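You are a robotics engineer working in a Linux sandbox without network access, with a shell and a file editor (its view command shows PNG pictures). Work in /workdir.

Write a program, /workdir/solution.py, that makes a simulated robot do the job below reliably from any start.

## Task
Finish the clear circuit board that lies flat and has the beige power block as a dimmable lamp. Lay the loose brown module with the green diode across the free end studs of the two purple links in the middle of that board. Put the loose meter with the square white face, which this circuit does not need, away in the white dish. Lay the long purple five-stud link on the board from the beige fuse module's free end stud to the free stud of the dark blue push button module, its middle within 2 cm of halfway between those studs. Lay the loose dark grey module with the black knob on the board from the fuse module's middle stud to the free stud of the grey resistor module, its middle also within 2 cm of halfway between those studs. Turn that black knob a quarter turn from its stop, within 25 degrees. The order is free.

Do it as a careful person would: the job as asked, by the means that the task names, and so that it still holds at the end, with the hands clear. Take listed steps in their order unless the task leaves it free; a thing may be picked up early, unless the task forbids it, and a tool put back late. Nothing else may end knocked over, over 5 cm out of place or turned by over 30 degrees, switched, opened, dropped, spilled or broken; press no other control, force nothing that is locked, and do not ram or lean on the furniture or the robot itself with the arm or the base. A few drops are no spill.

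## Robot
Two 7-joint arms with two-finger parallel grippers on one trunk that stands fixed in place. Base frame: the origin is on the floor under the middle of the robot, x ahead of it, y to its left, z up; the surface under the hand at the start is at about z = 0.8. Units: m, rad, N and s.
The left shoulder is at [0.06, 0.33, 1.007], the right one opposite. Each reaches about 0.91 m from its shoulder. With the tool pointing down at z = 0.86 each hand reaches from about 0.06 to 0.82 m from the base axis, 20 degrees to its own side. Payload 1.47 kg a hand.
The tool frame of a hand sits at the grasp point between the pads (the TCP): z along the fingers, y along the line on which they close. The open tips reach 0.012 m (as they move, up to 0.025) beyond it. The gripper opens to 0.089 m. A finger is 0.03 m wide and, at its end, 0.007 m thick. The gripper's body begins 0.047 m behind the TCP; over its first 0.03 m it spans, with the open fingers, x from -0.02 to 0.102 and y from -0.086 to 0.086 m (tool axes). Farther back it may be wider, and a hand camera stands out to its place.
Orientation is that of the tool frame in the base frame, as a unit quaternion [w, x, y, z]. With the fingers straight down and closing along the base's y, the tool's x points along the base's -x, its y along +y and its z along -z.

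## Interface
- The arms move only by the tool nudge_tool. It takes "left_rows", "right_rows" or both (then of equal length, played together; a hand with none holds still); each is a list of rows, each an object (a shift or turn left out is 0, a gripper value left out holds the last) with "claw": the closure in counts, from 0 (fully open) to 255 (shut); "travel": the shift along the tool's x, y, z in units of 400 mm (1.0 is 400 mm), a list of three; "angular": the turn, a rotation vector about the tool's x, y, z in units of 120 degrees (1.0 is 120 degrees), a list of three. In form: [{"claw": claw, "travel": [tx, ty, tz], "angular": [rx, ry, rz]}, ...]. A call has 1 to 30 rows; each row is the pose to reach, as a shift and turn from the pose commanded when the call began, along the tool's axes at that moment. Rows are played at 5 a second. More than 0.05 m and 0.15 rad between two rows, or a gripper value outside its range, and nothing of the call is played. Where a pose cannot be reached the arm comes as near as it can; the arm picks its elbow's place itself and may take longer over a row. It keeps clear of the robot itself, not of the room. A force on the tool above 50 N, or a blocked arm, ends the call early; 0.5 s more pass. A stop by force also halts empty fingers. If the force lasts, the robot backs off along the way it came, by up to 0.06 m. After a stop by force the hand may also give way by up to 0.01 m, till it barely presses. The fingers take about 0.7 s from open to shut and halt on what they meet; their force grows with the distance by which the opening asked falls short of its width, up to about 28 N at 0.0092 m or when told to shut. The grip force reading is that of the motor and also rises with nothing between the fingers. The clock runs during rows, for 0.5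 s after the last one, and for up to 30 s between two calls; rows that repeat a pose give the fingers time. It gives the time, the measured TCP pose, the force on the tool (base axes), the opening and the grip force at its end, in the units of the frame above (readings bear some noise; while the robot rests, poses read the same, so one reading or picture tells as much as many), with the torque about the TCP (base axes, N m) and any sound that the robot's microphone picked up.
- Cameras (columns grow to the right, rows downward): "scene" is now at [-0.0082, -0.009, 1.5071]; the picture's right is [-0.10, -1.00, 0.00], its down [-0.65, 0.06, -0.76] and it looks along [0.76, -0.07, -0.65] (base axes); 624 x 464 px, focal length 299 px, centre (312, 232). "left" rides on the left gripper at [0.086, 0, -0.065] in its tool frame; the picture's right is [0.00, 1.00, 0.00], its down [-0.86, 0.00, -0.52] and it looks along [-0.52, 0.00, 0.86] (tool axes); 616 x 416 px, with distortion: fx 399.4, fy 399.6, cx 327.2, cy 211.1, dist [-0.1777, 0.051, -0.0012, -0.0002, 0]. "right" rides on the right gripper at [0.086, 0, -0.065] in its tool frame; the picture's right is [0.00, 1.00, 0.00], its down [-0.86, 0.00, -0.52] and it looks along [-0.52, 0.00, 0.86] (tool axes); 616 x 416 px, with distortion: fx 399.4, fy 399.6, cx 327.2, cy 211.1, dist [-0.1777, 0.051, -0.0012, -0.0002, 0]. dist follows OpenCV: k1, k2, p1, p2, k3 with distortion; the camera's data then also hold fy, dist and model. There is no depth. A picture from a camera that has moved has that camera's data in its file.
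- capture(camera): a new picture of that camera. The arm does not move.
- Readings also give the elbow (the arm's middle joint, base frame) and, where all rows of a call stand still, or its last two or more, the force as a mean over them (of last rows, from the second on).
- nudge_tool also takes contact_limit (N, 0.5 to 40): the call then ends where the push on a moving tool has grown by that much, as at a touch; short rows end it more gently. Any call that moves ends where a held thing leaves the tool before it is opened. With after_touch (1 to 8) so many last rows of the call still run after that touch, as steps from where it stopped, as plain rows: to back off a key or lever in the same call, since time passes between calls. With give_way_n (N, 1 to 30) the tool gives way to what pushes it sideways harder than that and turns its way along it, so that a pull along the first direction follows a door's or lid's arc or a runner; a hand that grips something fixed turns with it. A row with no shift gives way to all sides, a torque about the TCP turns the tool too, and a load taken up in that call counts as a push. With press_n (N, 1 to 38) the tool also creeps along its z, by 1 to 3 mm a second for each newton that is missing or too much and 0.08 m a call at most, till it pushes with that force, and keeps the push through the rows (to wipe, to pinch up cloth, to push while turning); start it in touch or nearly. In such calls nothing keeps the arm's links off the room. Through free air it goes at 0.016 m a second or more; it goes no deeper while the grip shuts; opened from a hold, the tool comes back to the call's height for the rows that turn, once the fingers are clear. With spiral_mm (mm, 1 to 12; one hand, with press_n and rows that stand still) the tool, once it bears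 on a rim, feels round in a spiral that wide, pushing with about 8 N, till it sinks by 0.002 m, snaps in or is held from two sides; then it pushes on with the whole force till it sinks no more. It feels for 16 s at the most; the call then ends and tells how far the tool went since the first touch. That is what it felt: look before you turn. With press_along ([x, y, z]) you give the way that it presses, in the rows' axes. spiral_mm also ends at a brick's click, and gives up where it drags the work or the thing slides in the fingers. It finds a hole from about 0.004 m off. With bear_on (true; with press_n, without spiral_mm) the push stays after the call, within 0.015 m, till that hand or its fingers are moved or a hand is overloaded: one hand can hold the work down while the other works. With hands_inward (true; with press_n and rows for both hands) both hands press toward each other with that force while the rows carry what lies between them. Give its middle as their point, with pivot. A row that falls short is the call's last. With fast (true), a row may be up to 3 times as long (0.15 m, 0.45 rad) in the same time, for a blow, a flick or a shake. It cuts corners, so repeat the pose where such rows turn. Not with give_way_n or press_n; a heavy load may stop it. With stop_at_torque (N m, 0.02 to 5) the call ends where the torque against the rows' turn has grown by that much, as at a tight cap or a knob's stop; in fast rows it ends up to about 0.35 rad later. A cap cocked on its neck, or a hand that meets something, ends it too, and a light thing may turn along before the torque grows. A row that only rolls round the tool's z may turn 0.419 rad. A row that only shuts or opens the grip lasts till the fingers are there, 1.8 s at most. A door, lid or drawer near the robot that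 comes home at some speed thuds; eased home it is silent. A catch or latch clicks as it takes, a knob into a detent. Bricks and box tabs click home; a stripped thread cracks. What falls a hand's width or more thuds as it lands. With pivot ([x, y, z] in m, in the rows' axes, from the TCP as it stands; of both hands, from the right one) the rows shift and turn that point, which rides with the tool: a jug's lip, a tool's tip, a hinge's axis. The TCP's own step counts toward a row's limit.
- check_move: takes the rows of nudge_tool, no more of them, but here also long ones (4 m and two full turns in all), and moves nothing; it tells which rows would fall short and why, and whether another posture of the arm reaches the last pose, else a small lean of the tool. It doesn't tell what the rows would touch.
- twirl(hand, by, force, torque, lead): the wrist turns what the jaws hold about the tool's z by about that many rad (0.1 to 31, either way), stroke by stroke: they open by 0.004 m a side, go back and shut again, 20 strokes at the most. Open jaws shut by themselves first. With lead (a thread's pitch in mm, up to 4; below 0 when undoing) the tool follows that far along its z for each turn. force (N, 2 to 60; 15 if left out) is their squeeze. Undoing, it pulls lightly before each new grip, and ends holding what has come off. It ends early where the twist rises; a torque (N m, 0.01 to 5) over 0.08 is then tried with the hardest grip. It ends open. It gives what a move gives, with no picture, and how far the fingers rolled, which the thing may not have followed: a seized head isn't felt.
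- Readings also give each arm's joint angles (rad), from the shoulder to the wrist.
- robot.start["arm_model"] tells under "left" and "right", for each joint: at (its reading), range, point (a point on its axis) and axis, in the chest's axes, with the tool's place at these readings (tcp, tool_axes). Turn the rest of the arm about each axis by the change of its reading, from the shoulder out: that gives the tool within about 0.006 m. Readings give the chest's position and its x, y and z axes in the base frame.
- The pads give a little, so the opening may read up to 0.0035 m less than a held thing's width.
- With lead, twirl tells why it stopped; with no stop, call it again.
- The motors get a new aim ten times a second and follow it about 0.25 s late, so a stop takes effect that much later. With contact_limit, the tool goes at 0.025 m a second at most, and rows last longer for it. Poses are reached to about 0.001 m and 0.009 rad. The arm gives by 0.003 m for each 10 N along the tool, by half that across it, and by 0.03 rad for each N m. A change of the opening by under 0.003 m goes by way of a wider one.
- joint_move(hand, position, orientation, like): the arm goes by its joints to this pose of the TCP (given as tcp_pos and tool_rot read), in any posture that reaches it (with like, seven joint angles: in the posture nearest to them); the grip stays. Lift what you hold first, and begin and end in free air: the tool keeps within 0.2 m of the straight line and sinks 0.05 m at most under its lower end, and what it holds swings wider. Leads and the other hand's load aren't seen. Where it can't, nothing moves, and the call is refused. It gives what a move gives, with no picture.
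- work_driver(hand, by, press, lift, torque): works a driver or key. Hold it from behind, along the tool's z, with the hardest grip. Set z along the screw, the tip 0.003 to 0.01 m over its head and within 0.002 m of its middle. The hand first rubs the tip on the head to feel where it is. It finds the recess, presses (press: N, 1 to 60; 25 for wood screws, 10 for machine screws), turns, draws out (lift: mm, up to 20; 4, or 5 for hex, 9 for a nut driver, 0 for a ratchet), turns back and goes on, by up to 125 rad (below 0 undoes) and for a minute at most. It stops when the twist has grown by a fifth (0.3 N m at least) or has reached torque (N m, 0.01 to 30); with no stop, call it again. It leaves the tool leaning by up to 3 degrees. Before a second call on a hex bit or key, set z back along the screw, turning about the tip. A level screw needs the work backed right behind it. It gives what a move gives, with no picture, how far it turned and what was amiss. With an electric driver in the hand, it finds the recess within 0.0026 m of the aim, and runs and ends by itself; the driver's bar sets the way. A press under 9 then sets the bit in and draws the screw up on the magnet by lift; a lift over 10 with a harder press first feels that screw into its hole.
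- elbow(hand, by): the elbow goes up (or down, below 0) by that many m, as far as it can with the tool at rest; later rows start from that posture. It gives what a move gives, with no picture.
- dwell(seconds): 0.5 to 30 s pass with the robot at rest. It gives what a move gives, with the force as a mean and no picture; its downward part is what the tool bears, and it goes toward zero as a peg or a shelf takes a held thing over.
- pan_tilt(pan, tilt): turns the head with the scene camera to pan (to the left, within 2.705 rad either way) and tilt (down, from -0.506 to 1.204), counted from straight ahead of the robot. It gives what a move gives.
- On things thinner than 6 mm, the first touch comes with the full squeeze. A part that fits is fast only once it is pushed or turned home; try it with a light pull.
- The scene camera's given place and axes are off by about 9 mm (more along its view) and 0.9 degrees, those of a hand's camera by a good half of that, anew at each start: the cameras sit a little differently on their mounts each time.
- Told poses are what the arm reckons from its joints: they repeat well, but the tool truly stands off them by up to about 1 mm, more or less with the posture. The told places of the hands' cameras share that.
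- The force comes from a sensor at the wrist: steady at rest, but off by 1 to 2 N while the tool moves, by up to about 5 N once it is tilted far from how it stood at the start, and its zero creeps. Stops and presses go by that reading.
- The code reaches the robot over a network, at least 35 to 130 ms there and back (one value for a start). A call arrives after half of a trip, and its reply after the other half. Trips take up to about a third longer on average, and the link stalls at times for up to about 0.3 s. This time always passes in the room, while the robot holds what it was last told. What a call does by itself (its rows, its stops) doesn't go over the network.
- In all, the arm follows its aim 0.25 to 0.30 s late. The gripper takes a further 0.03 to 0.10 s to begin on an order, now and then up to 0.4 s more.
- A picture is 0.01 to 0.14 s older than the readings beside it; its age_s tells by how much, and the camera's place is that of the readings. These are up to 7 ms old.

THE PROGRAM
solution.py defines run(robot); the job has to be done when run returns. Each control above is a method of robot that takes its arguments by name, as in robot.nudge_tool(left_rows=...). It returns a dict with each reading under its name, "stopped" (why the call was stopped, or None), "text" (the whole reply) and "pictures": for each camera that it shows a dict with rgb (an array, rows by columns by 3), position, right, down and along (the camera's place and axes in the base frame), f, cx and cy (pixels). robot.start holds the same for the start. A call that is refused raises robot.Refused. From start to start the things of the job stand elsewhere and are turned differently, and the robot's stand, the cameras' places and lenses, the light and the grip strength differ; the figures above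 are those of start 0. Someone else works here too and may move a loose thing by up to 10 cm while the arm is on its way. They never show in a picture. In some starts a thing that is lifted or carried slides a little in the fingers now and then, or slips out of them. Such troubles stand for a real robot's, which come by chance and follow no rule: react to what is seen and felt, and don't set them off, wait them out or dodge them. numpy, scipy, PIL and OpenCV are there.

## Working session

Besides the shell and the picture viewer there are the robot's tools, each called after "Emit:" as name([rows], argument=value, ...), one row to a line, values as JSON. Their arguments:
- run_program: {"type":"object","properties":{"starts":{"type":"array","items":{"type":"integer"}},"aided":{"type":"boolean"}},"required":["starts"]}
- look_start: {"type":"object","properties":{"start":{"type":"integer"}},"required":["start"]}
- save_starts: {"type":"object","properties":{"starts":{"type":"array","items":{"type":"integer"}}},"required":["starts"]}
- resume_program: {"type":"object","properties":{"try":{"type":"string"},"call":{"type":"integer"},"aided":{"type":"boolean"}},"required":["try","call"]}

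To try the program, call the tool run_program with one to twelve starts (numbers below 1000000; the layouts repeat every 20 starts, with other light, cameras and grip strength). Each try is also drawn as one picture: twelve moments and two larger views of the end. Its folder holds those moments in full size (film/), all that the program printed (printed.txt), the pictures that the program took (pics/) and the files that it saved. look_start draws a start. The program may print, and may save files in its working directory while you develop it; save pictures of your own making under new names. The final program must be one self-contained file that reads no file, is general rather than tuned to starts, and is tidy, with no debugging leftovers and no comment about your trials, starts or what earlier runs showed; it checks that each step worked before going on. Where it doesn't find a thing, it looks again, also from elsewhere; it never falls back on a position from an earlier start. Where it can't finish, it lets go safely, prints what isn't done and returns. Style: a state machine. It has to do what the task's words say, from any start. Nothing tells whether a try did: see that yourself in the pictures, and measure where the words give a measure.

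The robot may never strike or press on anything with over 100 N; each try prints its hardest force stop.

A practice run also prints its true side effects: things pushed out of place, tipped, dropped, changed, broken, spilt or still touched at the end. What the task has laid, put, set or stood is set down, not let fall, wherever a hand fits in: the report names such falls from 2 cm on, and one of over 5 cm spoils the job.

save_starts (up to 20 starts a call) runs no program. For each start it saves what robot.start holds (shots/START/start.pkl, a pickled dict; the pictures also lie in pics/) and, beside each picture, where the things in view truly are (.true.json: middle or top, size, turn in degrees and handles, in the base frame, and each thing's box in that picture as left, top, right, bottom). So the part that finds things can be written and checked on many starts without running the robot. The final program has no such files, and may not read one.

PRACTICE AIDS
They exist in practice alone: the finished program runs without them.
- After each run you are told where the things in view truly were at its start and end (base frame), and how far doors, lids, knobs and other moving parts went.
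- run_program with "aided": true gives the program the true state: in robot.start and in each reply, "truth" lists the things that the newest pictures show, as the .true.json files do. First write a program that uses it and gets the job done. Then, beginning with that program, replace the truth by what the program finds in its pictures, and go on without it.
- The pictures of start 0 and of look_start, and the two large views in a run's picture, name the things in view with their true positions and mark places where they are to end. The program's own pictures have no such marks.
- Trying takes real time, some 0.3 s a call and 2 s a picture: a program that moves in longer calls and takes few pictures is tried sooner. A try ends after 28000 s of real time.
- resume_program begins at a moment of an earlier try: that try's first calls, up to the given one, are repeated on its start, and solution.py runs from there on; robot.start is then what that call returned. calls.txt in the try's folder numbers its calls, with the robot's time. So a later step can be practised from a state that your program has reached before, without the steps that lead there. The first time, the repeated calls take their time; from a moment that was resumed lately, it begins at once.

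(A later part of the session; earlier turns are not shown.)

```bash
cd /workdir && cat src/5_bench.py src/6_hand.py
```

```text
# ---------------------------------------------------------------- what is known of the bench

LEAST_SCORE = {"board": 0.35, "dish": 0.68}
QUARTER_TURN = np.pi / 2


class Bench:
    """Where each thing was last seen, and how the knob stood."""

    def __init__(self):
        self.poses = {}
        self.knob = None

    def gap(self, points, without=None):
        """The least distance of each set of points from the known things."""
        least = np.full(points.shape[:-2], np.inf)
        for name, pose in self.poses.items():
            for top, half in MODELS[name].blocks if name != without else ():
                x, y, z = np.moveaxis(apply(inv(pose @ top), points), -1, 0)
                outside = np.maximum(np.maximum(np.abs(x) - half[0], np.abs(y) - half[1]), z)
                least = np.minimum(least, outside.min(axis=-1))
        return least

    def is_bare(self, name, pose, margin=0.0):
        """Whether the thing would lie on the table alone there."""
        return self.gap(apply(on_table(pose), MODELS[name].underside), name) > margin

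    def matches(self, picture, name, near, radius):
        """Likely places of a thing in a picture, leaving out the parts that are fixed to the board."""
        loose_part = name not in ("board", "dish")
        taken = [self.poses["board"] @ pose for pose, _ in FITTED] if loose_part else []
        return [(score, pose) for score, pose in search(picture, MODELS[name], near[:2, 3], radius)
                if score > LEAST_SCORE.get(name, 0.5)
                and not any(alike(pose, other, 0.012, 15 * DEG) for other in taken)]

    def refine(self, picture, name, match):
        """The exact pose for a match, which may lie on the table, on its seat or anyhow on other things."""
        model = MODELS[name]
        lying = fit(picture, model, match, LYING)
        if name in ("board", "dish") or self.is_bare(name, lying.pose):
            return lying
        guesses = [slid_along_view(picture, match, height) for height in np.arange(0.002, 0.025, 0.005)]
        free = best_fit(picture, model, guesses, ANYHOW)
        home = self.homes(name)[0]
        guesses = [slid_along_view(picture, frame(*pose[:3, 3], yaw_of(pose)), home[2, 3] - pose[2, 3])
                   for pose in (match, free.pose)]
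        seated = best_fit(picture, model, guesses, LYING)
        at_home = alike(seated.pose, home, 0.02, 30 * DEG) and seated.support > free.support - 0.08
        return seated if at_home else free

    def locate(self, picture, name, near, radius):
        """Look for a thing in a hand camera's picture and note its pose. Tells whether it was seen."""
        found = [(score, self.refine(picture, name, match))
                 for score, match in self.matches(picture, name, near, radius)]
        found = [(score + sighting.support, sighting.pose) for score, sighting in found
                 if name == "dish" or sighting.support > 0.45 and sighting.visible > 0.55]
        if not found:
            return False
        _, pose = max(found, key=lambda item: item[0])
        if name == "dimmer" and (angle := knob_angle(picture, pose)) is not None:
            self.knob = angle
        self.poses[name] = plus_end_first(picture, pose) if name == "diode" else pose
        return True

    def follow(self, picture, name):
        """Find the board or the dish again in a picture that shows only some of it."""
        sighting = fit(picture, MODELS[name], self.poses[name], LYING)
        if sighting.support > 0.5:
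            self.poses[name] = sighting.pose
            return True
        return self.locate(picture, name, self.poses[name], 0.11)

    def homes(self, name):
        """The poses in which a part may end."""
        if name == "meter":
            home = raised(self.poses["dish"], 0.0035)
        else:
            home = self.poses["board"] @ SEATS[name]
        return [home @ frame(yaw=yaw) for yaw in np.arange(0, 2 * np.pi, MODELS[name].period)]

    def spare_spots(self, name, near):
        """Free places beside the board, handy for both arms, where a part can wait for a new grip."""
        spots = [self.poses["board"] @ frame(x, y)
                 for x, y, _ in lattice(np.arange(-0.26, 0, 0.03), np.arange(-0.24, 0.25, 0.03), [0])]
        around = lattice(*[np.linspace(-1, 1, 9) * MODELS[name].half[0]] * 2, [0])
        free = [spot for spot in spots if self.gap(apply(spot, around), name) > 0.015]
        free.sort(key=lambda spot: norm(spot[:2, 3] - (0.55, 0)) + 0.3 * norm(spot[:2, 3] - near[:2, 3]))
        return free[:12:4]

    def is_home(self, name):
        if name not in self.poses or base_of(name) not in self.poses:
            return False
        offset = inv(self.homes(name)[0]) @ self.poses[name]
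        if name == "meter":
            corners = apply(offset, MODELS[name].underside)
            return bool((np.abs(corners) < (0.053, 0.035, 0.01)).all())
        return bool((np.abs(offset[:3, 3]) < (0.005, 0.004, 0.005)).all() and tilt_of(offset) < 15 * DEG
                    and abs(wrap(yaw_of(offset), MODELS[name].period)) < 4 * DEG)

    def knob_is_set(self):
        return self.knob is not None and abs(self.knob - QUARTER_TURN) < 16 * DEG


def base_of(name):
    return "dish" if name == "meter" else "board"


# ---------------------------------------------------------------- the hands

CAMERA_MOUNT = frame(0.086, 0, -0.065, yaw=np.pi / 2, roll=-31.13 * DEG)
TRAVEL_UNIT, TURN_UNIT = 0.4, 120 * DEG
HOVER = 0.04           # height of a hand over its working pose, before and after the work
CARRY_HEIGHT = 0.05    # of a part over the table, unless it has to pass over something
CLEARANCE = 0.007
CLIMBS = ((0, 0), (0.12, 0), (0.12, 1), (0.18, 0), (0.18, 1))    # least height of a route, slant toward the robot
SIDESTEPS = ((0, 0), (-0.06, 0), (-0.11, 0))
BOWS = (0, 0.06, -0.06, 0.11, -0.11)
# Ways in which a part may have shifted between the pads, in the tool's axes.
SLIPS = [frame(x, 0, 0.022 + z, pitch=pitch) @ frame(z=-0.022)
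         for x, z, pitch in lattice((-0.008, 0, 0.008), (0, 0.003), (-0.3, 0, 0.3))]


class Setback(Exception):
    """A step did not work out."""


class NoWay(Setback):
    """An arm can't get to a pose."""


def claw_count(opening):
    return int(np.clip(round(255 * (1 - opening / FULL_OPENING)), 0, 255))


def routes(start, goal):
    """Lists of tool poses from start to goal: straight, bowed, by a sidestep, or over the top."""
    turn = wrap(yaw_of(goal) - yaw_of(start))
    swings = turn, turn - np.copysign(2 * np.pi, turn)
    sidesteps = sorted(itertools.product(SIDESTEPS, repeat=2), key=norm)
    ends = [(frame(*leave) @ start, frame(*arrive) @ goal) for leave, arrive in sidesteps]
    ends += [[frame(*max(0, TABLE_Z + level - pose[2, 3]) * np.array([-back, 0, 1])) @ pose
              for pose in (start, goal)] for level, back in CLIMBS]
    for (first, last), bow, swing in itertools.product(ends, BOWS, swings):
        way = last[:3, 3] - first[:3, 3]
        steps = 1 + int(max(np.hypot(norm(way), 2.5 * bow) / 0.08, abs(swing) / 1.4))
        poses = between(first, frame(yaw=-swing) @ last, steps)
        for pose, share in zip(poses, np.arange(1, steps + 1) / steps):
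            pose[:] = frame(yaw=share * swing) @ pose
            pose[:3, 3] = first[:3, 3] + share * way + bow * np.sin(np.pi * share) * unit(np.cross(UP, way))
        route = [start, first, *poses, goal]
        yield [pose for before, pose in zip(route, route[1:]) if not np.allclose(before, pose)]


class Hand:
    """One arm with its gripper and camera."""

    def __init__(self, robot, name, bench):
        self.robot, self.name, self.bench = robot, name, bench
        self.arm = Arm(robot.start, name)
        self.rest_pose = frame(0.32, 0.23 * self.arm.side, 1.22) @ FINGERS_DOWN
        self.others = np.zeros((1, 3)), np.zeros(1)       # balls of the other arm at rest
        self.rest_angles = self.arm.postures(self.rest_pose[None], self.others)[0]
        self.correction = np.eye(4)     # of the camera's mount
        self.offset = np.zeros(3)       # brings the tool's readings in line with the camera's places
        self.load = None        # name of the part in the fingers
        self.grip = None        # its pose in the tool's axes
        self.note(robot.start)

    def note(self, reply):
        w, x, y, z = reply[f"{self.name}_tool_rot"]
        self.pose = frame(*reply[f"{self.name}_tcp_pos"] + self.offset)
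        self.pose[:3, :3] = Rotation.from_quat([x, y, z, w]).as_matrix()
        self.angles = np.array(reply[f"{self.name}_joint angles"])
        self.opening = reply[f"{self.name}_width"]
        self.force = np.array(reply[f"{self.name}_contact_force"])
        if self.load and self.opening < STUD / 2:
            name, self.load = self.load, None
            self.bench.poses[name] = on_table(self.pose @ self.grip)
            raise Setback(f"the {name} slipped out of the fingers")
        return reply["stopped"]

    def picture(self):
        shot = self.robot.capture(camera=self.name)["pictures"][self.name]
        pose = camera_pose(shot) @ inv(CAMERA_MOUNT)
        pose[2, 3] = self.pose[2, 3]
        self.offset += pose[:3, 3] - self.pose[:3, 3]
        self.pose = pose
        picture = Picture(shot, self.correction)
        for box in finger_boxes(self.opening):
            picture.hide(apply(self.pose, box))
        return picture

    def play(self, rows, **options):
        return self.note(self.robot.nudge_tool(**{f"{self.name}_rows": rows}, **options))

    def open_to(self, opening):
        if abs(opening - self.opening) > 0.003:
            self.play([{"claw": claw_count(opening)}])

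    def glide(self, goal, step=0.015, **options):
        """A short straight move. Gives the reason if it was stopped."""
        distance, angle = apart(self.pose, goal)
        steps = min(29, 1 + int(max(distance / step, angle / 0.1)))
        rows = [{"travel": (pose[:3, 3] / TRAVEL_UNIT).tolist(),
                 "angular": (Rotation.from_matrix(pose[:3, :3]).as_rotvec() / TURN_UNIT).tolist()}
                for pose in between(np.eye(4), inv(self.pose) @ goal, steps)]
        return self.play(rows + rows[-1:], **options)

    def rise(self, height=HOVER):
        if stopped := self.glide(raised(self.pose, height), step=0.008):
            raise Setback(stopped)

    def get_clear(self):
        height = apply(self.pose, self.outline())[:, 2].min() - TABLE_Z
        if height < HOVER - 0.005:
            self.rise(HOVER + 0.01 - height)

    def lower(self, goal):
        """Creep down to a pose, but no farther than the first touch."""
        for _ in range(4):
            before = self.pose[2, 3]
            self.glide(goal, step=0.0008, contact_limit=1.5)
            if self.pose[2, 3] - goal[2, 3] < 0.006 or before - self.pose[2, 3] < 0.0005:
                return

    def swing_to(self, pose, angles):
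        x, y, z, w = Rotation.from_matrix(pose[:3, :3]).as_quat()
        try:
            reply = self.robot.joint_move(hand=self.name, position=(pose[:3, 3] - self.offset).tolist(),
                                          orientation=[w, x, y, z], like=angles.tolist())
        except self.robot.Refused as refusal:
            self.arm.refused.append(angles)
            raise NoWay(refusal) from refusal
        if stopped := self.note(reply):
            raise Setback(stopped)

    def outline(self):
        points = hand_outline(self.opening)
        return np.r_[points, apply(self.grip, MODELS[self.load].underside)] if self.load else points

    def passes(self, tools):
        """Whether the hand and its load keep their distance from all things through these poses."""
        points = apply(tools, self.outline())
        gaps = np.minimum(self.bench.gap(points, self.load), points[..., 2].min(axis=1) - TABLE_Z - 0.02)
        return gaps.min() > min(CLEARANCE, gaps[0], gaps[-1]) - 0.001

    def postures_along(self, route):
        """Joint angles for each pose of a route, or None if the arm can't go that way freely."""
        if not self.passes(np.array([self.pose, *route])):
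            return None
        postures = [self.angles]
        for pose in route:
            (angles,), (cost,) = self.arm.postures(pose[None], self.others, postures[-1])
            if np.isinf(cost):
                return None
            postures.append(angles)
        sweep = np.vstack([np.linspace(a, b, 10) for a, b in zip(postures, postures[1:])])
        return postures[1:] if self.passes(self.arm.forward(sweep)[0]) else None

    def take_route(self, goal):
        for route in routes(self.pose, goal):
            if postures := self.postures_along(route):
                for pose, angles in zip(route, postures):
                    self.swing_to(pose, angles)
                return
        raise NoWay(f"the {self.name} arm has no free way")

    def travel(self, goal):
        """Go through free air to a pose, round or over the things, or else by way of the rest pose."""
        if max(apart(self.pose, goal)) < 0.02:
            self.glide(goal)
            return
        try:
            self.take_route(goal)
        except NoWay:
            if not self.load and goal is not self.rest_pose:
                self.travel(self.rest_pose)
            self.take_route(goal)

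    def costs(self, tools):
        """How awkward each tool pose of an array is for this arm; infinite if out of reach."""
        return self.arm.postures(tools.reshape(-1, 4, 4), self.others)[1].reshape(tools.shape[:-2])

    def work_costs(self, tools, opening, part):
        """The same for poses down among the things, where the fingers need room too."""
        points = apply(tools, hand_outline(opening))
        gaps = np.where(points[..., 2].min(axis=-1) > TABLE_Z, self.bench.gap(points, part), -1)
        costs = np.full(gaps.shape, np.inf)
        free = gaps > 0.0004
        costs[free] = self.costs(raised(tools[free], HOVER)) + 500 * np.maximum(0.003 - gaps[free], 0)
        return costs
```

```bash
cd /workdir && cat src/7_plan.py
```

```text
# ---------------------------------------------------------------- choosing grips and views

@dataclass
class Pinch:
    """A way to hold a part."""
    spot: np.ndarray      # between the fingertips, in the part's axes
    width: float
    cost: float
    may_lean: bool


def pinches(width, height, cost, places=(0,), turns=(0,), shifts=(0,)):
    """Pinches at places along a part, with the fingers turned and their pads shifted sideways."""
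    return [Pinch(frame(x, z=height, yaw=turn * DEG) @ frame(shift), width,
                  cost + 400 * x ** 2 + 60 * abs(shift), may_lean=width > STUD and not shift)
            for x, turn, shift in itertools.product(places, turns, shifts)]


SHIFTS = (0, -0.009, 0.009)
PINCHES = {
    "dimmer": (pinches(0.021, 0.0018, 0)
               + pinches(KNOB, 0.016, 3, turns=(0, 45, 90, 135), shifts=SHIFTS)),
    "diode": (pinches(0.021, 0.0018, 0) + pinches(0.021, 0.0018, 0.5, (-0.018, 0.018))
              + pinches(0.021, 0.0018, 2.5, (-0.027, 0.027), shifts=SHIFTS)
              + pinches(0.077, 0.0018, 3, turns=(90,), shifts=SHIFTS)
              + pinches(STUD, PLATE, 9, (-GRID, GRID), (0, 90), SHIFTS)),
    "link": (pinches(0.014, 0.0012, 0, GRID * np.arange(-2, 3), shifts=SHIFTS)
             + pinches(STUD, PLATE, 9, GRID * np.arange(-2, 3), (90,), SHIFTS)),
    "meter": (pinches(0.029, 0.007, 0, shifts=SHIFTS) + pinches(0.029, 0.012, 1, shifts=SHIFTS)
              + pinches(0.0367, 0.012, 0.6, turns=(90,), shifts=SHIFTS)),
}
PITCHES = DEG * np.arange(-40, 41, 10)       # leans of the hand in the plane of its pads
ROLLS = DEG * np.array([0, -4, 4, -8, 8])    # and across it, where one fingertip rises off the table
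PLAYS = ((0.014, 0), (0.007, 0.5))           # how much wider than the part the fingers come, and the cost
RELEASE_PLAY = 0.005
CLOSE_VIEW, WIDE_VIEW = frame(z=-0.12), frame(x=0.08, z=-0.21)    # the tool, seen from what it looks at


@dataclass
class Pick:
    hand: Hand
    tool: np.ndarray      # where the fingers shut, in the part's axes
    opening: float
    width: float


def pinch_pose(turn, pitch, roll, width):
    """The tool pinching at the origin, near the lowest corner of its fingers."""
    tool = frame(roll=roll) @ frame(pitch=pitch) @ FINGERS_DOWN
    bite = np.array([(FINGER_HALF_WIDTH * np.clip(pitch / 0.25, -0.8, 0.8), 0, tip_reach(width))])
    (x, y, _), = apply(tool, bite)
    return frame(yaw=turn) @ frame(-x, -y, -lowest(tool, width)) @ tool


def destinations(bench, name, near, going_home):
    """Poses where a part can be set down, with their costs: at home, or else on a spare spot."""
    homes = bench.homes(name)
    if going_home:
        return np.array(homes), np.zeros(len(homes))
    options = [(frame(*spot[:3, 3], yaw_of(homes[0]) + turn),
                0.3 * rank + 0.6 * abs(wrap(turn, MODELS[name].period)))
               for rank, spot in enumerate(bench.spare_spots(name, near))
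               for turn in np.arange(4) * np.pi / 2]
    return map(np.array, zip(*options))


def plan_pick(hands, bench, name, going_home):
    """The hand and grip that take a part most easily to its home or a spare spot, if any do."""
    goals, goal_costs = destinations(bench, name, bench.poses[name], going_home)
    best, least = None, np.inf
    for roll, (play, play_cost), pinch, hand in itertools.product(ROLLS, PLAYS, PINCHES[name], hands):
        ways = lattice((0, np.pi), PITCHES, [roll])
        leans = np.abs(ways[:, 1])
        costs = pinch.cost + play_cost + 3 * (leans + leans ** 2) + abs(roll) * (8 + 1200 * play)
        worth = (costs < least) & (pinch.may_lean | (leans + abs(roll) == 0))
        if not worth.any():
            continue
        opening = min(pinch.width + play, FULL_OPENING)
        tools = np.array([pinch.spot @ pinch_pose(*way, pinch.width) for way in ways[worth]])
        costs = costs[worth] + hand.work_costs(bench.poses[name] @ tools, opening, name)
        tools, costs = tools[costs < least], costs[costs < least]
        if not len(tools):
            continue
        laying = hand.work_costs(goals @ tools[:, None], pinch.width + RELEASE_PLAY, name)
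        costs += (laying + goal_costs).min(axis=1)
        if costs.min() < least:
            best, least = Pick(hand, tools[costs.argmin()], opening, pinch.width), costs.min()
    return best


def plan_knob(hands, bench):
    """The hand and its turn that leave the most room for twisting the knob."""
    tools = np.array([raised(pinch_pose(turn, 0, 0, KNOB), 0.016) for turn in np.arange(8) * np.pi / 4])
    sweep = np.array([frame(yaw=turn) for turn in np.linspace(-0.3, 1.9, 12)])
    costs = np.array([hand.work_costs(bench.poses["dimmer"] @ tools[:, None] @ sweep, 0.03, "dimmer").max(axis=1)
                      for hand in hands]) + 0.3 * np.abs(tools[:, 1, 0])
    if np.isinf(costs.min()) or not bench.is_bare("dimmer", bench.poses["dimmer"]):
        return None
    which, way = np.unravel_index(costs.argmin(), costs.shape)
    return Pick(hands[which], tools[way], 0.03, KNOB)


def vantage(hand, point, view, spins=(0,)):
    """The easiest tool pose that looks at a point on the table, and its cost."""
    x, y = point[:2] - hand.arm.shoulder[:2]
    ways = lattice(DEG * np.arange(0, 46, 15), hand.arm.side * DEG * np.arange(0, 31, 15),
                   DEG * np.arange(-90, 91, 45), (0, 0.03, 0.06))
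    tools = np.array([frame(*point[:2], TABLE_Z + 0.01, np.arctan2(y, x), -lean, inward) @ FINGERS_DOWN
                      @ frame(z=-back, yaw=turn) @ view for lean, inward, turn, back in ways])
    spun = tools[:, None] @ np.array([frame(yaw=spin) for spin in spins])
    roomy = hand.bench.gap(apply(spun, hand_outline(FULL_OPENING))) > 0.015
    costs = np.where(roomy, hand.costs(spun), np.inf).max(axis=1) + np.abs(ways) @ (1, 1.5, 0.3, 20)
    return tools[costs.argmin()], costs.min()
```

```bash
cd /workdir && cat src/8_job.py; cat build.sh; cat dev/debug_tail.py; cat dev/drop_tail.py
```

```text
# ---------------------------------------------------------------- the state machine

ORDER = ("dimmer", "link", "meter", "diode")      # each part leaves room for the fingers at the next
HEAD_TURNS = ((-0.1, 0.85), (-0.5, 0.95), (0.4, 0.85))
LOOKOUTS = [frame(x, y) for x, y in ((-0.25, -0.15), (-0.25, -0.35), (0, -0.25), (0, 0), (0, 0.22), (-0.22, 0.15))]
CALIBRATION_SPINS = DEG * np.array([-80, 0, 80])
POISE = 0.008          # height of a part over its place for the last look
MOST_TRIES, MOST_STEPS = 16, 400


class State(Enum):
    START = auto()
    SURVEY = auto()
    CHOOSE = auto()
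    FIND = auto()
    PLAN = auto()
    APPROACH = auto()
    TURN_KNOB = auto()
    GRASP = auto()
    CARRY = auto()
    ALIGN = auto()
    SET_DOWN = auto()
    RECOVER = auto()
    FINISH = auto()
    DONE = auto()


class Job:
    """Each state is the method of its name; it does one step, checks it and gives the next state."""

    def __init__(self, robot):
        self.robot = robot
        self.bench = Bench()
        self.hands = [Hand(robot, name, self.bench) for name in HANDS]
        for hand, other in zip(self.hands, self.hands[::-1]):
            (centres,), radii = other.arm.balls(other.rest_angles)
            hand.others = centres, radii
        self.hand = self.hands[0]       # the hand at work; the other one rests
        self.scene = None               # the head camera's picture, till something is moved
        self.unsure = {*ORDER, "dish"}  # things that need a look
        self.tries = Counter()
        self.calibrated = self.inspected = False
        self.part = self.pick = self.goal = None
        self.going_home = self.twisting = False

    def run(self):
        state = State.START
        for step in itertools.count():
            if state is State.DONE:
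                return self.report()
            if step >= MOST_STEPS:
                state = State.FINISH
            try:
                state = getattr(self, state.name.lower())()
            except (Setback, self.robot.Refused) as trouble:
                print(f"{state.name}: {trouble}")
                state = State.DONE if state is State.FINISH else State.RECOVER

    # -- states

    def start(self):
        for hand in self.hands:
            hand.swing_to(hand.rest_pose, hand.rest_angles[0])
        return State.SURVEY

    def survey(self):
        """Find the board, and use it to learn how each hand's camera sits on its mount."""
        for hint in self.hints("board", frame(0.6)):
            self.bench.poses["board"] = hint
            if all(self.calibrate(hand) for hand in self.hands):
                self.calibrated = True
                return State.CHOOSE
        raise Setback("the board is not to be seen")

    def choose(self):
        for name in ("dish", *ORDER):
            if name in self.unsure and self.tries[name] < MOST_TRIES:
                self.part = name
                return State.FIND
        for name in ORDER:
            known = self.unsure.isdisjoint((name, base_of(name)))
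            if known and not self.is_finished(name) and self.tries[name] < MOST_TRIES:
                self.part, self.inspected = name, False
                return State.PLAN
        if self.inspected:
            return State.FINISH
        self.inspected = True
        self.unsure.update(set(ORDER) - {self.part})
        return State.CHOOSE

    def find(self):
        for place, view, radius in self.places_to_look(self.part):
            if self.look_at(place, view) and self.bench.locate(self.hand.picture(), self.part, place, radius):
                self.unsure.discard(self.part)
                return State.CHOOSE
        self.tries[self.part] += MOST_TRIES // 2
        raise Setback(f"the {self.part} is not to be seen")

    def plan(self):
        """Choose the hand and grip. The knob is turned first, while its module lies firm on the table."""
        bench, name = self.bench, self.part
        self.tries[name] += 1
        self.twisting = name == "dimmer" and not bench.knob_is_set()
        self.going_home = not self.twisting
        self.pick = plan_knob(self.hands, bench) if self.twisting else plan_pick(self.hands, bench, name, True)
        if self.pick is None:
            self.going_home = self.twisting = False
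            self.pick = plan_pick(self.hands, bench, name, False)
        if self.pick is None:
            raise Setback(f"no hand can get a grip on the {name}")
        return State.APPROACH

    def approach(self):
        """Bring the open fingers over the part and see whether it still lies there."""
        hand = self.use(self.pick.hand)
        before = self.bench.poses[self.part]
        self.scene = None
        hand.open_to(self.pick.opening + 0.012)
        hand.travel(raised(before @ self.pick.tool, HOVER))
        if not self.bench.locate(hand.picture(), self.part, before, 0.06):
            return State.FIND
        if not alike(before, self.bench.poses[self.part], 0.005, 6 * DEG, MODELS[self.part].period):
            return State.CHOOSE
        self.bench.poses[self.part] = facing(self.bench.poses[self.part], before)
        return State.TURN_KNOB if self.twisting else State.GRASP

    def turn_knob(self):
        """Twist the knob, bearing lightly on it so that its module doesn't turn along."""
        hand = self.hand
        if self.bench.knob is None:
            raise Setback("the knob's pointer is not to be seen")
        if self.bench.knob_is_set():
            return State.PLAN
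        self.pinch()
        shares = np.r_[np.zeros(6), np.linspace(0, 1, 16), 1]
        turn = (QUARTER_TURN - self.bench.knob) / TURN_UNIT
        hand.play([{"angular": [0, 0, float(share * turn)]} for share in shares], press_n=4)
        hand.open_to(self.pick.opening)
        hand.rise()
        self.bench.knob = None
        seen = self.bench.locate(hand.picture(), self.part, self.bench.poses[self.part], 0.03)
        return State.CHOOSE if seen else State.FIND

    def grasp(self):
        hand = self.hand
        self.pinch()
        hand.load, hand.grip = self.part, inv(self.pick.tool)
        hand.rise()
        self.watch_load()
        return State.CARRY

    def carry(self):
        """Take the part over its place, or over a spare spot."""
        hand = self.hand
        goals, costs = destinations(self.bench, self.part, hand.pose, self.going_home)
        costs += hand.work_costs(goals @ inv(hand.grip), hand.opening + RELEASE_PLAY, self.part)
        if np.isinf(costs.min()):
            raise Setback(f"the {self.part} can't be set down there with this grip")
        self.goal = goals[costs.argmin()]
        hand.travel(raised(self.goal, min(HOVER, TABLE_Z + CARRY_HEIGHT - self.goal[2, 3])) @ inv(hand.grip))
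        return State.ALIGN

    def align(self):
        """See the part and its place in one picture, and correct till the one is over the other."""
        hand, base = self.hand, base_of(self.part)
        leeway = 1 if self.going_home and base == "board" else 5
        for _ in range(6):
            picture = self.watch_load()
            if self.going_home:
                if not self.bench.follow(picture, base):
                    self.unsure.add(base)
                    raise Setback(f"the {base} is not under the hand")
                self.goal = facing(self.bench.homes(self.part)[0], self.goal)
            offset = inv(self.goal) @ hand.pose @ hand.grip
            if norm(offset[:2, 3]) > 0.012 or tilt_of(offset) > 8 * DEG:
                return State.CARRY
            if (alike(offset, np.eye(4), leeway * 0.0008, leeway * DEG)
                    and tilt_of(offset) < 4 * DEG and offset[2, 3] < 2 * POISE):
                return State.SET_DOWN
            hand.glide(raised(self.goal, POISE) @ inv(hand.grip), step=0.004, contact_limit=4)
        raise Setback(f"the {self.part} does not come over its place")

    def set_down(self):
        """Lay the part down without pressing it onto the studs."""
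        hand = self.hand
        hand.lower(raised(self.goal, -0.004) @ inv(hand.grip))
        if self.going_home and (hand.pose @ hand.grip)[2, 3] > self.goal[2, 3] + 0.005:
            raise Setback(f"the {self.part} meets something above its place")
        self.let_go()
        return State.FIND

    def recover(self):
        """Get the hand clear. A part that is still held goes to a spare spot, else straight down."""
        hand = self.hand
        self.scene = None
        if not self.calibrated:
            self.tries["board"] += MOST_TRIES // 2
            return State.START if self.tries["board"] < MOST_TRIES else State.FINISH
        self.tries[self.part] += 1
        self.unsure.add(self.part)
        if hand.load and self.going_home:
            self.going_home = False
            hand.get_clear()
            return State.CARRY
        self.empty_hand()
        return State.CHOOSE

    def finish(self):
        self.empty_hand()
        self.hand.travel(self.hand.rest_pose)
        return State.DONE

    # -- steps that the states share

    def use(self, hand):
        if hand is not self.hand:
            self.hand.travel(self.hand.rest_pose)
            self.hand = hand
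        return hand

    def hints(self, name, near):
        """Places where the head camera may be seeing a thing, looking round if need be."""
        tried = []
        for k, (pan, tilt) in enumerate(HEAD_TURNS):
            if k or self.scene is None:
                self.hand.travel(self.hand.rest_pose)
                self.robot.pan_tilt(pan=pan, tilt=tilt)
                self.scene = Picture(self.robot.capture(camera="scene")["pictures"]["scene"])
            matches = self.bench.matches(self.scene, name, near, 0.52)
            matches.sort(key=lambda match: -match[0] - 0.15 * (self.bench.gap(match[1][None, :3, 3], name) > 0))
            for _, pose in matches[:2]:
                if not any(alike(pose, other, 0.04, np.pi) for other in tried):
                    tried.append(pose)
                    yield pose

    def places_to_look(self, name):
        """Where it was last, where the head camera sees it, and then all round the board."""
        board = self.bench.poses["board"]
        if name in self.bench.poses:
            yield self.bench.poses[name], CLOSE_VIEW, 0.08
            yield self.bench.poses[name], WIDE_VIEW, 0.18
        for hint in self.hints(name, board):
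            yield hint, CLOSE_VIEW, 0.08
        for lookout in LOOKOUTS:
            yield board @ lookout, WIDE_VIEW, 0.2

    def look_at(self, place, view):
        """Bring a hand camera over a place, if one gets there."""
        options = [(hand, *vantage(hand, place[:3, 3], view)) for hand in self.hands]
        options.sort(key=lambda option: option[2] + (option[0] is not self.hand))
        for hand, pose, cost in options:
            if np.isfinite(cost):
                with suppress(NoWay):
                    self.use(hand).travel(pose)
                    hand.open_to(FULL_OPENING)
                    return True
        return False

    def calibrate(self, hand):
        bench, model = self.bench, MODELS["board"]
        middle = (bench.poses["board"] @ SEATS["diode"])[:3, 3]
        pose, cost = vantage(hand, middle, CLOSE_VIEW, CALIBRATION_SPINS)
        if np.isinf(cost):
            return False
        pictures, poses = [], []
        for spin in CALIBRATION_SPINS:
            self.use(hand).travel(pose @ frame(yaw=spin))
            picture = hand.picture()
            guesses = [slid_along_view(picture, match, height)
                       for _, match in bench.matches(picture, "board", bench.poses["board"], 0.06)[:2]
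                       for height in np.linspace(-0.015, 0.015, 6)]
            if not guesses or (sighting := best_fit(picture, model, guesses, LEVEL)).support < 0.45:
                return False
            pictures.append(picture)
            poses.append(sighting.pose)
        bench.poses["board"], hand.correction = solve_mount(pictures, poses)
        return True

    def pinch(self):
        """Go down round the part, feeling for the floor under a shallow grip; shut and check the width."""
        hand, pick, pose = self.hand, self.pick, self.bench.poses[self.part]
        goal = pose @ pick.tool
        floor = lowest(goal, STUD) if pick.width == STUD else TABLE_Z
        feel = lowest(goal, pick.width) < floor + 0.003
        hand.open_to(pick.opening)
        for height, step in ((0.015, 0.005), (0.004 * feel, 0.003)):
            if stopped := hand.glide(raised(goal, height), step, contact_limit=5):
                raise Setback(stopped)
        if feel:
            lift = lowest(goal, pick.opening) - floor
            hand.lower(raised(goal, -lift - 0.004))
            if hand.pose[2, 3] > goal[2, 3] - lift + 0.004:
                raise Setback(f"the fingers don't get down beside the {self.part}")
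            if pick.width > STUD:
                hand.rise(lift)
        hand.open_to(0)
        if abs(hand.opening - pick.width) > min(0.0045, pick.width / 2):
            width = hand.opening
            hand.open_to(pick.opening)
            raise Setback(f"the fingers shut to {width:.3f} m on the {self.part}")

    def watch_load(self):
        """See how the part lies in the fingers now. Gives the picture, with the part blanked out."""
        hand, model = self.hand, MODELS[self.part]
        picture = hand.picture()
        sighting = fit(picture, model, hand.pose @ hand.grip, HELD)
        slid = best_fit(picture, model, [hand.pose @ slip @ hand.grip for slip in SLIPS], ANYHOW)
        if slid.support > sighting.support + 0.1:
            sighting = slid
        if sighting.support > 0.35:
            hand.grip = inv(hand.pose) @ sighting.pose
        elif self.going_home:
            raise Setback(f"the {self.part} lies oddly in the fingers")
        picture.hide(apply(hand.pose @ hand.grip, model.corners))
        return picture

    def let_go(self):
        hand = self.hand
        self.bench.poses[hand.load] = hand.pose @ hand.grip
        self.unsure.add(hand.load)
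        hand.load = None
        hand.open_to(hand.opening + RELEASE_PLAY)
        hand.rise()

    def empty_hand(self):
        hand = self.hand
        if hand.load:
            hand.lower(raised(hand.pose, TABLE_Z - apply(hand.pose, hand.outline())[:, 2].min()))
            self.let_go()
        hand.get_clear()

    def is_finished(self, name):
        return (name not in self.unsure and self.bench.is_home(name)
                and (name != "dimmer" or self.bench.knob_is_set()))

    def report(self):
        undone = [f"the {name} is not in its place" for name in ORDER
                  if name in self.unsure or not self.bench.is_home(name)]
        undone += [] if self.bench.knob_is_set() else ["the knob is not at a quarter turn"]
        print("Not done: " + "; ".join(undone) if undone else "All parts are in place and the knob is set.")


def run(robot):
    Job(robot).run()
#!/bin/bash
cd /workdir
cat src/[0-9]_*.py > solution.py
[ "$1" = "debug" ] && cat dev/debug_tail.py >> solution.py
python3 -m py_compile solution.py && wc -l solution.py


# ======== development logging (not part of the final file)
import pickle, time
np.set_printoptions(suppress=True, linewidth=220)
_out=open('debug.txt','w',buffering=1); _print=print
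def _log(*a): _print(*a,file=_out)
def print(*a): _print(*a); _log('!!',*a)
_NAMES={'board':'flat circuit board','dish':'weighing dish','dimmer':'speed control module','diode':'green diode module','link':'five-stud link','meter':'meter module'}
def _six(T): return np.round(np.r_[T[:3,3]*1000,Rotation.from_matrix(T[:3,:3]).as_euler('ZYX',degrees=True)],1)
class _Spy:
    def __init__(s,r): s.r=r; s.start=r.start; s.Refused=r.Refused; s.n=0; s.truth={}; s.t=0; s.log=[]
    def __getattr__(s,k):
        def f(**kw):
            s.n+=1
            rep=getattr(s.r,k)(**kw); s.t=rep.get('t',s.t)
            if k=='capture':
                s.truth={t['name']:t for t in rep.get('truth',[]) if 'centre' in t}
            if rep.get('stopped'): _log(f'      [{s.n}] {k} stopped: {rep["stopped"][:150]}')
            for l in rep['text'].split('\n'):
                if any(w in l.lower() for w in('sound','heard','thud','click')): _log(f'      [{s.n}] {l[:150]}')
            s.log.append((s.n,k,{a:b for a,b in rep.items() if a not in('pictures','text')}))
            return rep
        return f
def _cmp(name,pose):
    t=_spy.truth.get(_NAMES[name])
    if not t: return ''
    c=apply(pose,np.array([[0,0,t['size'][2]/2]]))[0]
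    yaw=wrap(yaw_of(pose)-(t['yaw']+(90 if name=='board' else 0))*DEG,MODELS[name].period)/DEG
    k=_spy.truth.get('speed knob',{}).get('now') if name=='dimmer' else ''
    return f"ERR {np.round((c-t['centre'])*1000,1)} yaw {yaw:.1f} tilt {tilt_of(pose)/DEG:.1f}/{t['tilt']} {k}"
def _wrap(cls,name,after):
    old=getattr(cls,name)
    def new(self,*a,**k):
        r=old(self,*a,**k)
        try: after(self,r,*a)
        except Exception as e: _log('LOGERR',name,repr(e))
        return r
    setattr(cls,name,new)
_wrap(Bench,'refine',lambda s,r,p,n,m: _log(f'        refine {n} {_six(r.pose)} sup {r.support:.2f} vis {r.visible:.2f}'))
_wrap(Bench,'matches',lambda s,r,p,n,*a: _log(f'        matches {n}',[(round(sc,2),*np.round(P[:2,3],3).tolist(),round(yaw_of(P)/DEG)) for sc,P in r]))
_wrap(Bench,'locate',lambda s,r,p,n,*a: _log(f'    [{_spy.n}] locate {n} {r}',*( [_six(s.poses[n]),_cmp(n,s.poses[n]),'home',s.is_home(n) if n in ORDER else '',f'knob {s.knob and s.knob/DEG}' if n=='dimmer' else ''] if r else [])))
_wrap(Bench,'follow',lambda s,r,p,n: _log(f'    [{_spy.n}] follow {n} {r} sup {fit(p,MODELS[n],s.poses[n],LYING).support:.2f}',_six(s.poses[n]),_cmp(n,s.poses[n])))
def _held(s,r):
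    P=s.hand.pose@s.hand.grip
    _log(f'    [{_spy.n}] held {s.part} vs plan',_six(s.pick.tool@s.hand.grip),f'w {s.hand.opening}',_cmp(s.part,P),'off',_six(inv(s.goal)@P) if s.goal is not None else '')
_wrap(Job,'watch_load',_held)
_wrap(Job,'calibrate',lambda s,r,h: _log(f'    [{_spy.n}] calibrate {h.name} {r}',_six(h.correction),_six(s.bench.poses['board']),_cmp('board',s.bench.poses['board'])))
_wrap(Job,'plan',lambda s,r: _log('    pick',s.pick.hand.name,_six(s.pick.tool@FINGERS_DOWN),round(s.pick.opening,3),'knob' if s.twisting else ''))
_wrap(Job,'pinch',lambda s,r: _log('    pinched',s.hand.opening,'tool err',_six(inv(s.bench.poses[s.part]@s.pick.tool)@s.hand.pose),s.hand.force))
_wrap(Hand,'lower',lambda s,r,g: _log('    lowered: part z',round((s.pose@s.grip)[2,3],4),'off',_six(inv(g@s.grip)@s.pose@s.grip),s.force) if s.load else _log('    felt table at',round(lowest(s.pose,s.opening),4),s.force))
_oldpic=Hand.picture
def _pic(s):
    before=s.pose; p=_oldpic(s)
    _spy.log.append((_spy.n,'pic',dict(hand=s.name,corr=s.correction,opening=s.opening,load=s.load,grip=s.grip,read=before,pose=s.pose,poses=dict(s.bench.poses),truth=_spy.truth,state=_state[0],part=_state[1])))
    return p
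Hand.picture=_pic
_state=[None,None]
def _announce(name):
    old=getattr(Job,name)
    def new(self):
        _state[:]=name,self.part
        if name!='choose': _log(f'== {name} {self.part} call {_spy.n} t={_spy.t} cpu={time.process_time():.0f}')
        return old(self)
    setattr(Job,name,new)
for _s in State:
    if _s is not State.DONE: _announce(_s.name.lower())
def run(robot):
    global _spy
    _spy=_Spy(robot); t0=time.time()
    try: Job(_spy).run()
    finally:
        pickle.dump(_spy.log,open('log.pkl','wb')); _log('calls',_spy.n,'t',_spy.t,'cpu',round(time.process_time()))

# ======== practice only: let parts go in mid-carry, to exercise the recovery
_drops=Counter(); _rng=np.random.default_rng(); _carry0=Job.carry
def _carry(self):
    h=self.hand
    if not self.going_home or _drops[self.part]>=DROPS.get(self.part,0): return _carry0(self)
    home=self.bench.homes(self.part)[0]; now=h.pose@h.grip
    for _ in range(60):
        P=frame(*(home[:2,3]+_rng.uniform(-.06,.06,2)+.03*unit(now[:2,3]-home[:2,3])),TABLE_Z+CARRY_HEIGHT,yaw_of(now)+_rng.uniform(-1.6,1.6))
        T=P@inv(h.grip)
        if np.isfinite(h.costs(T[None]))[0] and self.bench.gap(apply(T,h.outline()),self.part)>.008:
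            try: h.travel(T)
            except NoWay: continue
            break
    else: return _carry0(self)
    _drops[self.part]+=1
    w=h.opening; name=h.load; h.load=None; side=_rng.choice([-1,1])*_rng.uniform(0,.012)
    h.play([{'claw':claw_count(w+.01),'travel':[0,side/.4,0]},{'travel':[0,side/.4,0]}]); h.rise(.02); h.open_to(0); h.load=name
    t=[t for t in _spy.r.capture(camera=h.name).get('truth',[]) if t['name']==_NAMES[name]]; _spy.n+=1; _spy.log.append((_spy.n,'capture',{}))
    _log('!! DROPPED',name,[(np.round((np.array(x['centre'])-self.bench.poses[base_of(name)][:3,3])*1000),x['yaw'],x['tilt']) for x in t])
    try: h.play([{'travel':[0,0,0]}])
    except Setback: pass
    return State.RECOVER
Job.carry=_carry
```

```bash
cd /workdir/dev && cat ed.py logs.py drops.py fp.py lib.py show.sh; ls ../ ; ls ../runs 2>/dev/null | tail -30
```

```text
def sub(f,a,b):
    import glob
    f=glob.glob(f'/workdir/src/{f}_*.py')[0] if isinstance(f,int) else f
    s=open(f).read(); assert s.count(a)==1,(f,a,s.count(a)); open(f,'w').write(s.replace(a,b))
from lib import *
def run_dir(run):
    a,_,b=str(run).partition('_'); return glob.glob(f'/workdir/runs/{int(a):03d}_start{b or "*"}')[0]
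def pics(run):
    """all hand pictures of a run with their logged info"""
    d=run_dir(run); log=pickle.load(open(d+'/log.pkl','rb'))
    files=sorted(f[:-4] for f in glob.glob(d+'/pics/*.png'))
    caps=[n for n,k,_ in log if k=='capture']
    files=files[-len(caps):]
    info={n:v for n,k,v in log if k=='pic'}
    for n,f in zip(caps,files):
        yield n,f,info.get(n)
def mkpic(f,i):
    c=load(f)
    if i is None: return Picture(c)
    p=Picture(c,i['corr'])
    for box in finger_boxes(i['opening']): p.hide(apply(i['pose'],box))
    return p
def crop(p,pt,half=.05,size=400,rgb=None):
    c=p.project(np.array([pt]))[0]; r=half*p.pixels_per_metre(np.array(pt))
    s=size/2/r; M=np.float32([[s,0,size/2-s*c[0]],[0,s,size/2-s*c[1]]])
    im=cv2.warpAffine(np.uint8(np.clip(p.rgb,0,255)),M,(size,size),flags=cv2.INTER_CUBIC)
    return im,(lambda P: p.project(P)@M[:,:2].T+M[:,2])
def rect(p,n,P,z=PLATE,sc=10000,pad=.006,gamma=.7):
    m=MODELS[n]; hx,hy=m.half+pad
    xs,ys=np.meshgrid(np.arange(-hx,hx,1/sc),np.arange(hy,-hy,-1/sc))
    im=p.sample(p.project(apply(P,np.stack([xs,ys,xs*0+z],-1))))[0]; im=np.uint8(255*np.clip(im/255,0,1)**gamma)
    for q in m.points:
        if abs(q[2]-z)<.001: cv2.circle(im,(int(round((q[0]+hx)*sc)),int(round((hy-q[1])*sc))),2,(0,255,0),-1)
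    return im
class FakeRobot: Refused=RuntimeError
def restore(run,call):
    """a Job as it stood after that call"""
    d=run_dir(run); r=FakeRobot(); r.start=start(int(d.split('start')[1])%20); J=Job(r)
    for n,k,v in pickle.load(open(d+'/log.pkl','rb')):
        if n>call: break
        if 'left_tcp_pos' in v:
            for h in J.hands: h.load=None; h.note(v)
        if k=='pic':
            J.bench.poses=dict(v['poses']); h=J.hand=J.hands[HANDS.index(v['hand'])]; h.correction=v['corr']; h.grip=v['grip']; J.part=v['part']; load=v['load']
    J.hand.load=load
    return J
from logs import *
NAMES={'board':'flat circuit board','dish':'weighing dish','dimmer':'speed control module','diode':'green diode module','link':'five-stud link','meter':'meter module'}
def cases(runs):
    """(run, call, file, info, name, truth) for every FIND/APPROACH picture with its part in view"""
    for run in runs:
        for n,f,i in pics(run):
            if i and i['state'] in('find','approach') and i['part'] in ORDER and not i['load']:
                yield run,n,f,i,i['part'],i['truth'].get(NAMES[i['part']])
R25=['25_19','25_3','25_8','25_9','25_12','25_17']
if __name__=='__main__':
    tiles=[];seen=set()
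    for run,n,f,i,name,t in cases(R25):
        if not t or t['tilt']<28: continue
        key=(run,name,tuple(np.round(t['centre'],2)))
        if key in seen: continue
        seen.add(key); p=mkpic(f,i); im,_=crop(p,t['centre'],.065,260)
        cv2.putText(im,f"{run}:{n} {name} {t['tilt']}",(3,14),0,.45,(255,255,0),1); tiles.append(im)
    print(len(tiles),t)
    tiles=tiles[:20]+[tiles[0]*0]*(20-len(tiles))
    cv2.imwrite('/tmp/m.png',np.vstack([np.hstack(tiles[k:k+5]) for k in range(0,20,5)])[...,::-1])
import glob,re,sys,numpy as np
good={};bad=[]
for d in sorted(glob.glob('/workdir/runs/0*/debug.txt')):
    run=d.split('/')[3]
    if int(run[:3])<int(sys.argv[1]): continue
    ref=[];ms=[]
    for l in open(d):
        if l.strip().startswith('matches'): ms=eval(l[l.index('['):]); ref=[]
        m=re.search(r'refine \w+ (\[[^\]]*\]) sup (\S+) vis (\S+)',l)
        if m: ref.append((np.array(m.group(1)[1:-1].split(),float),float(m.group(2)),float(m.group(3))))
        m=re.search(r'\[(\d+)\] locate (\w+) True \[([^\]]*)\](?: ERR \[([^\]]*)\] yaw (\S+) tilt (\S+)/(\S+))?',l)
        if m and m.group(2)!='dish' and ref:
            p=np.array(m.group(3).split(),float); k=np.argmin([np.abs(r[0][:3]-p[:3]).sum() for r in ref])
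            e=np.array(m.group(4).split(),float) if m.group(4) else np.array([999.]); row=(ms[k][0],ref[k][1],ref[k][2])
            if np.abs(e).max()>5: bad.append((run[1:].replace('start',''),m.group(1),m.group(2),*row,np.round(e).astype(int).tolist(),m.group(6),m.group(7)))
            else: good.setdefault((m.group(2),'table' if p[2]==800 else 'up'),[]).append(row)
for k,v in sorted(good.items()):
    v=np.array(v); v=np.c_[v,v[:,0]+v[:,1]]; print(k,len(v),np.percentile(v,[0,5,50],axis=0).T.round(2).tolist())
for b in bad: print(*b)
import glob,sys,json,pickle,time
import numpy as np, cv2
from PIL import Image
from cam import load,truth
src=''.join(open(f).read() for f in sorted(glob.glob('/workdir/src/[0-9]_*.py')))
open('/workdir/dev/_all.py','w').write(src)
from _all import *
import _all as S
np.set_printoptions(suppress=True,linewidth=200)
NAMES={'board':'flat circuit board','dish':'weighing dish','dimmer':'speed control module','diode':'green diode module','link':'five-stud link','meter':'meter module'}
def tpose(T,n):
    t=T.get(NAMES[n])
    if t is None and NAMES[n]+'_top' in T:
        t=T[NAMES[n]+'_top']; return frame(*t['top'][:2],.8,t['yaw']*DEG)
    return None if t is None else frame(*t['centre'][:2],t['foot_top_z'][0],(t['yaw']+(90 if n=='board' else 0))*DEG)
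def err(n,a,b):
    return np.round(np.r_[(a[:3,3]-b[:3,3])*1000,wrap(yaw_of(a)-yaw_of(b),MODELS[n].period)/DEG],1)
def overlay(pic,items,sc=2,adjust=np.eye(4)):
    im=cv2.resize(np.uint8(np.clip(pic.rgb*(.6+.4*pic.clear[...,None])+np.array([0,0,40])*(1-pic.clear[...,None]),0,255)),None,fx=sc,fy=sc,interpolation=cv2.INTER_CUBIC)
    for n,pose in items:
        pts,found,nr,st=find_edges(pic,MODELS[n],pose,.0006); px=pic.project(apply(pose,pts),adjust)
        for p,f,s in zip(px,found,st):
            ok=s>.5 and norm(p-f)<1.2
            cv2.circle(im,tuple(np.int32(np.round((p+.5)*sc-.5))),1 if sc>1 else 0,(0,255,0) if ok else (255,0,0),-1)
    return im
def grid(ims,cols,out='/workdir/dev/a.png'):
    h=max(i.shape[0] for i in ims);w=max(i.shape[1] for i in ims)
    W=np.zeros((-(-len(ims)//cols)*h,cols*w,3),np.uint8)
    for k,i in enumerate(ims): W[k//cols*h:k//cols*h+i.shape[0],k%cols*w:k%cols*w+i.shape[1]]=i
    Image.fromarray(W).save(out)
def told_cam(c):
    T=frame(*c['position']); T[:3,:3]=Rotation.from_matrix(np.transpose([c['right'],c['down'],c['along']])).as_matrix(); return T
def tool_of(st,h):
    T=frame(*st[h+'_tcp_pos']); T[:3,:3]=Rotation.from_quat(st[h+'_tool_rot'],scalar_first=True).as_matrix(); return T
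def start(s): return pickle.load(open(f'/workdir/shots/{s}/start.pkl','rb'))
def rpic(run,name,w=.089,corr=np.eye(4)):
    d=glob.glob(f'/workdir/runs/{run}_*')[0]; s=int(d.split('start')[-1].split('_')[0])%20; st=start(s); h=name.split('_')[1]
    c=load(f'{d}/pics/{name}')
    if h=='scene': return Picture(c)
    p=Picture(c,corr); p.tool=told_cam(c)@inv(CAMERA_MOUNT)
    for box in finger_boxes(w): p.hide(apply(p.tool,box))
    return p
def six(T): return np.round(np.r_[T[:3,3]*1000,Rotation.from_matrix(T[:3,:3]).as_euler('ZYX',degrees=True)],2)
def post_gap(arm,q,b):
    c,r=arm.balls(np.atleast_2d(q))
    dx=np.maximum(np.abs(c[...,0]-(b[0]-.405))-.02,0); dy=np.maximum(np.abs(c[...,1]-(b[1]-.535))-.1,0)
    return (np.hypot(dx,dy)-r).min(axis=1)
#!/bin/bash
# compact view of a run's debug log: show.sh DIR [regex]
grep -v "^        \|stopped in row" /workdir/runs/$1/debug.txt | sed 's/  */ /g' | grep -E "${2:-.}" | cut -c1-${3:-170}
__pycache__
build.sh
dev
pics
runs
shots
solution.py
src
start0
015_start7
016_start10
016_start2
016_start3
016_start5
016_start8
016_start9
017_start12
017_start13
017_start15
017_start16
017_start17
017_start19
017_start24
017_start27
018_start13
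019_start13
020_start13
021_start10
021_start13
021_start17
022_start13
023_start13
024_start13
025_start12
025_start17
025_start19
025_start3
025_start8
025_start9
```

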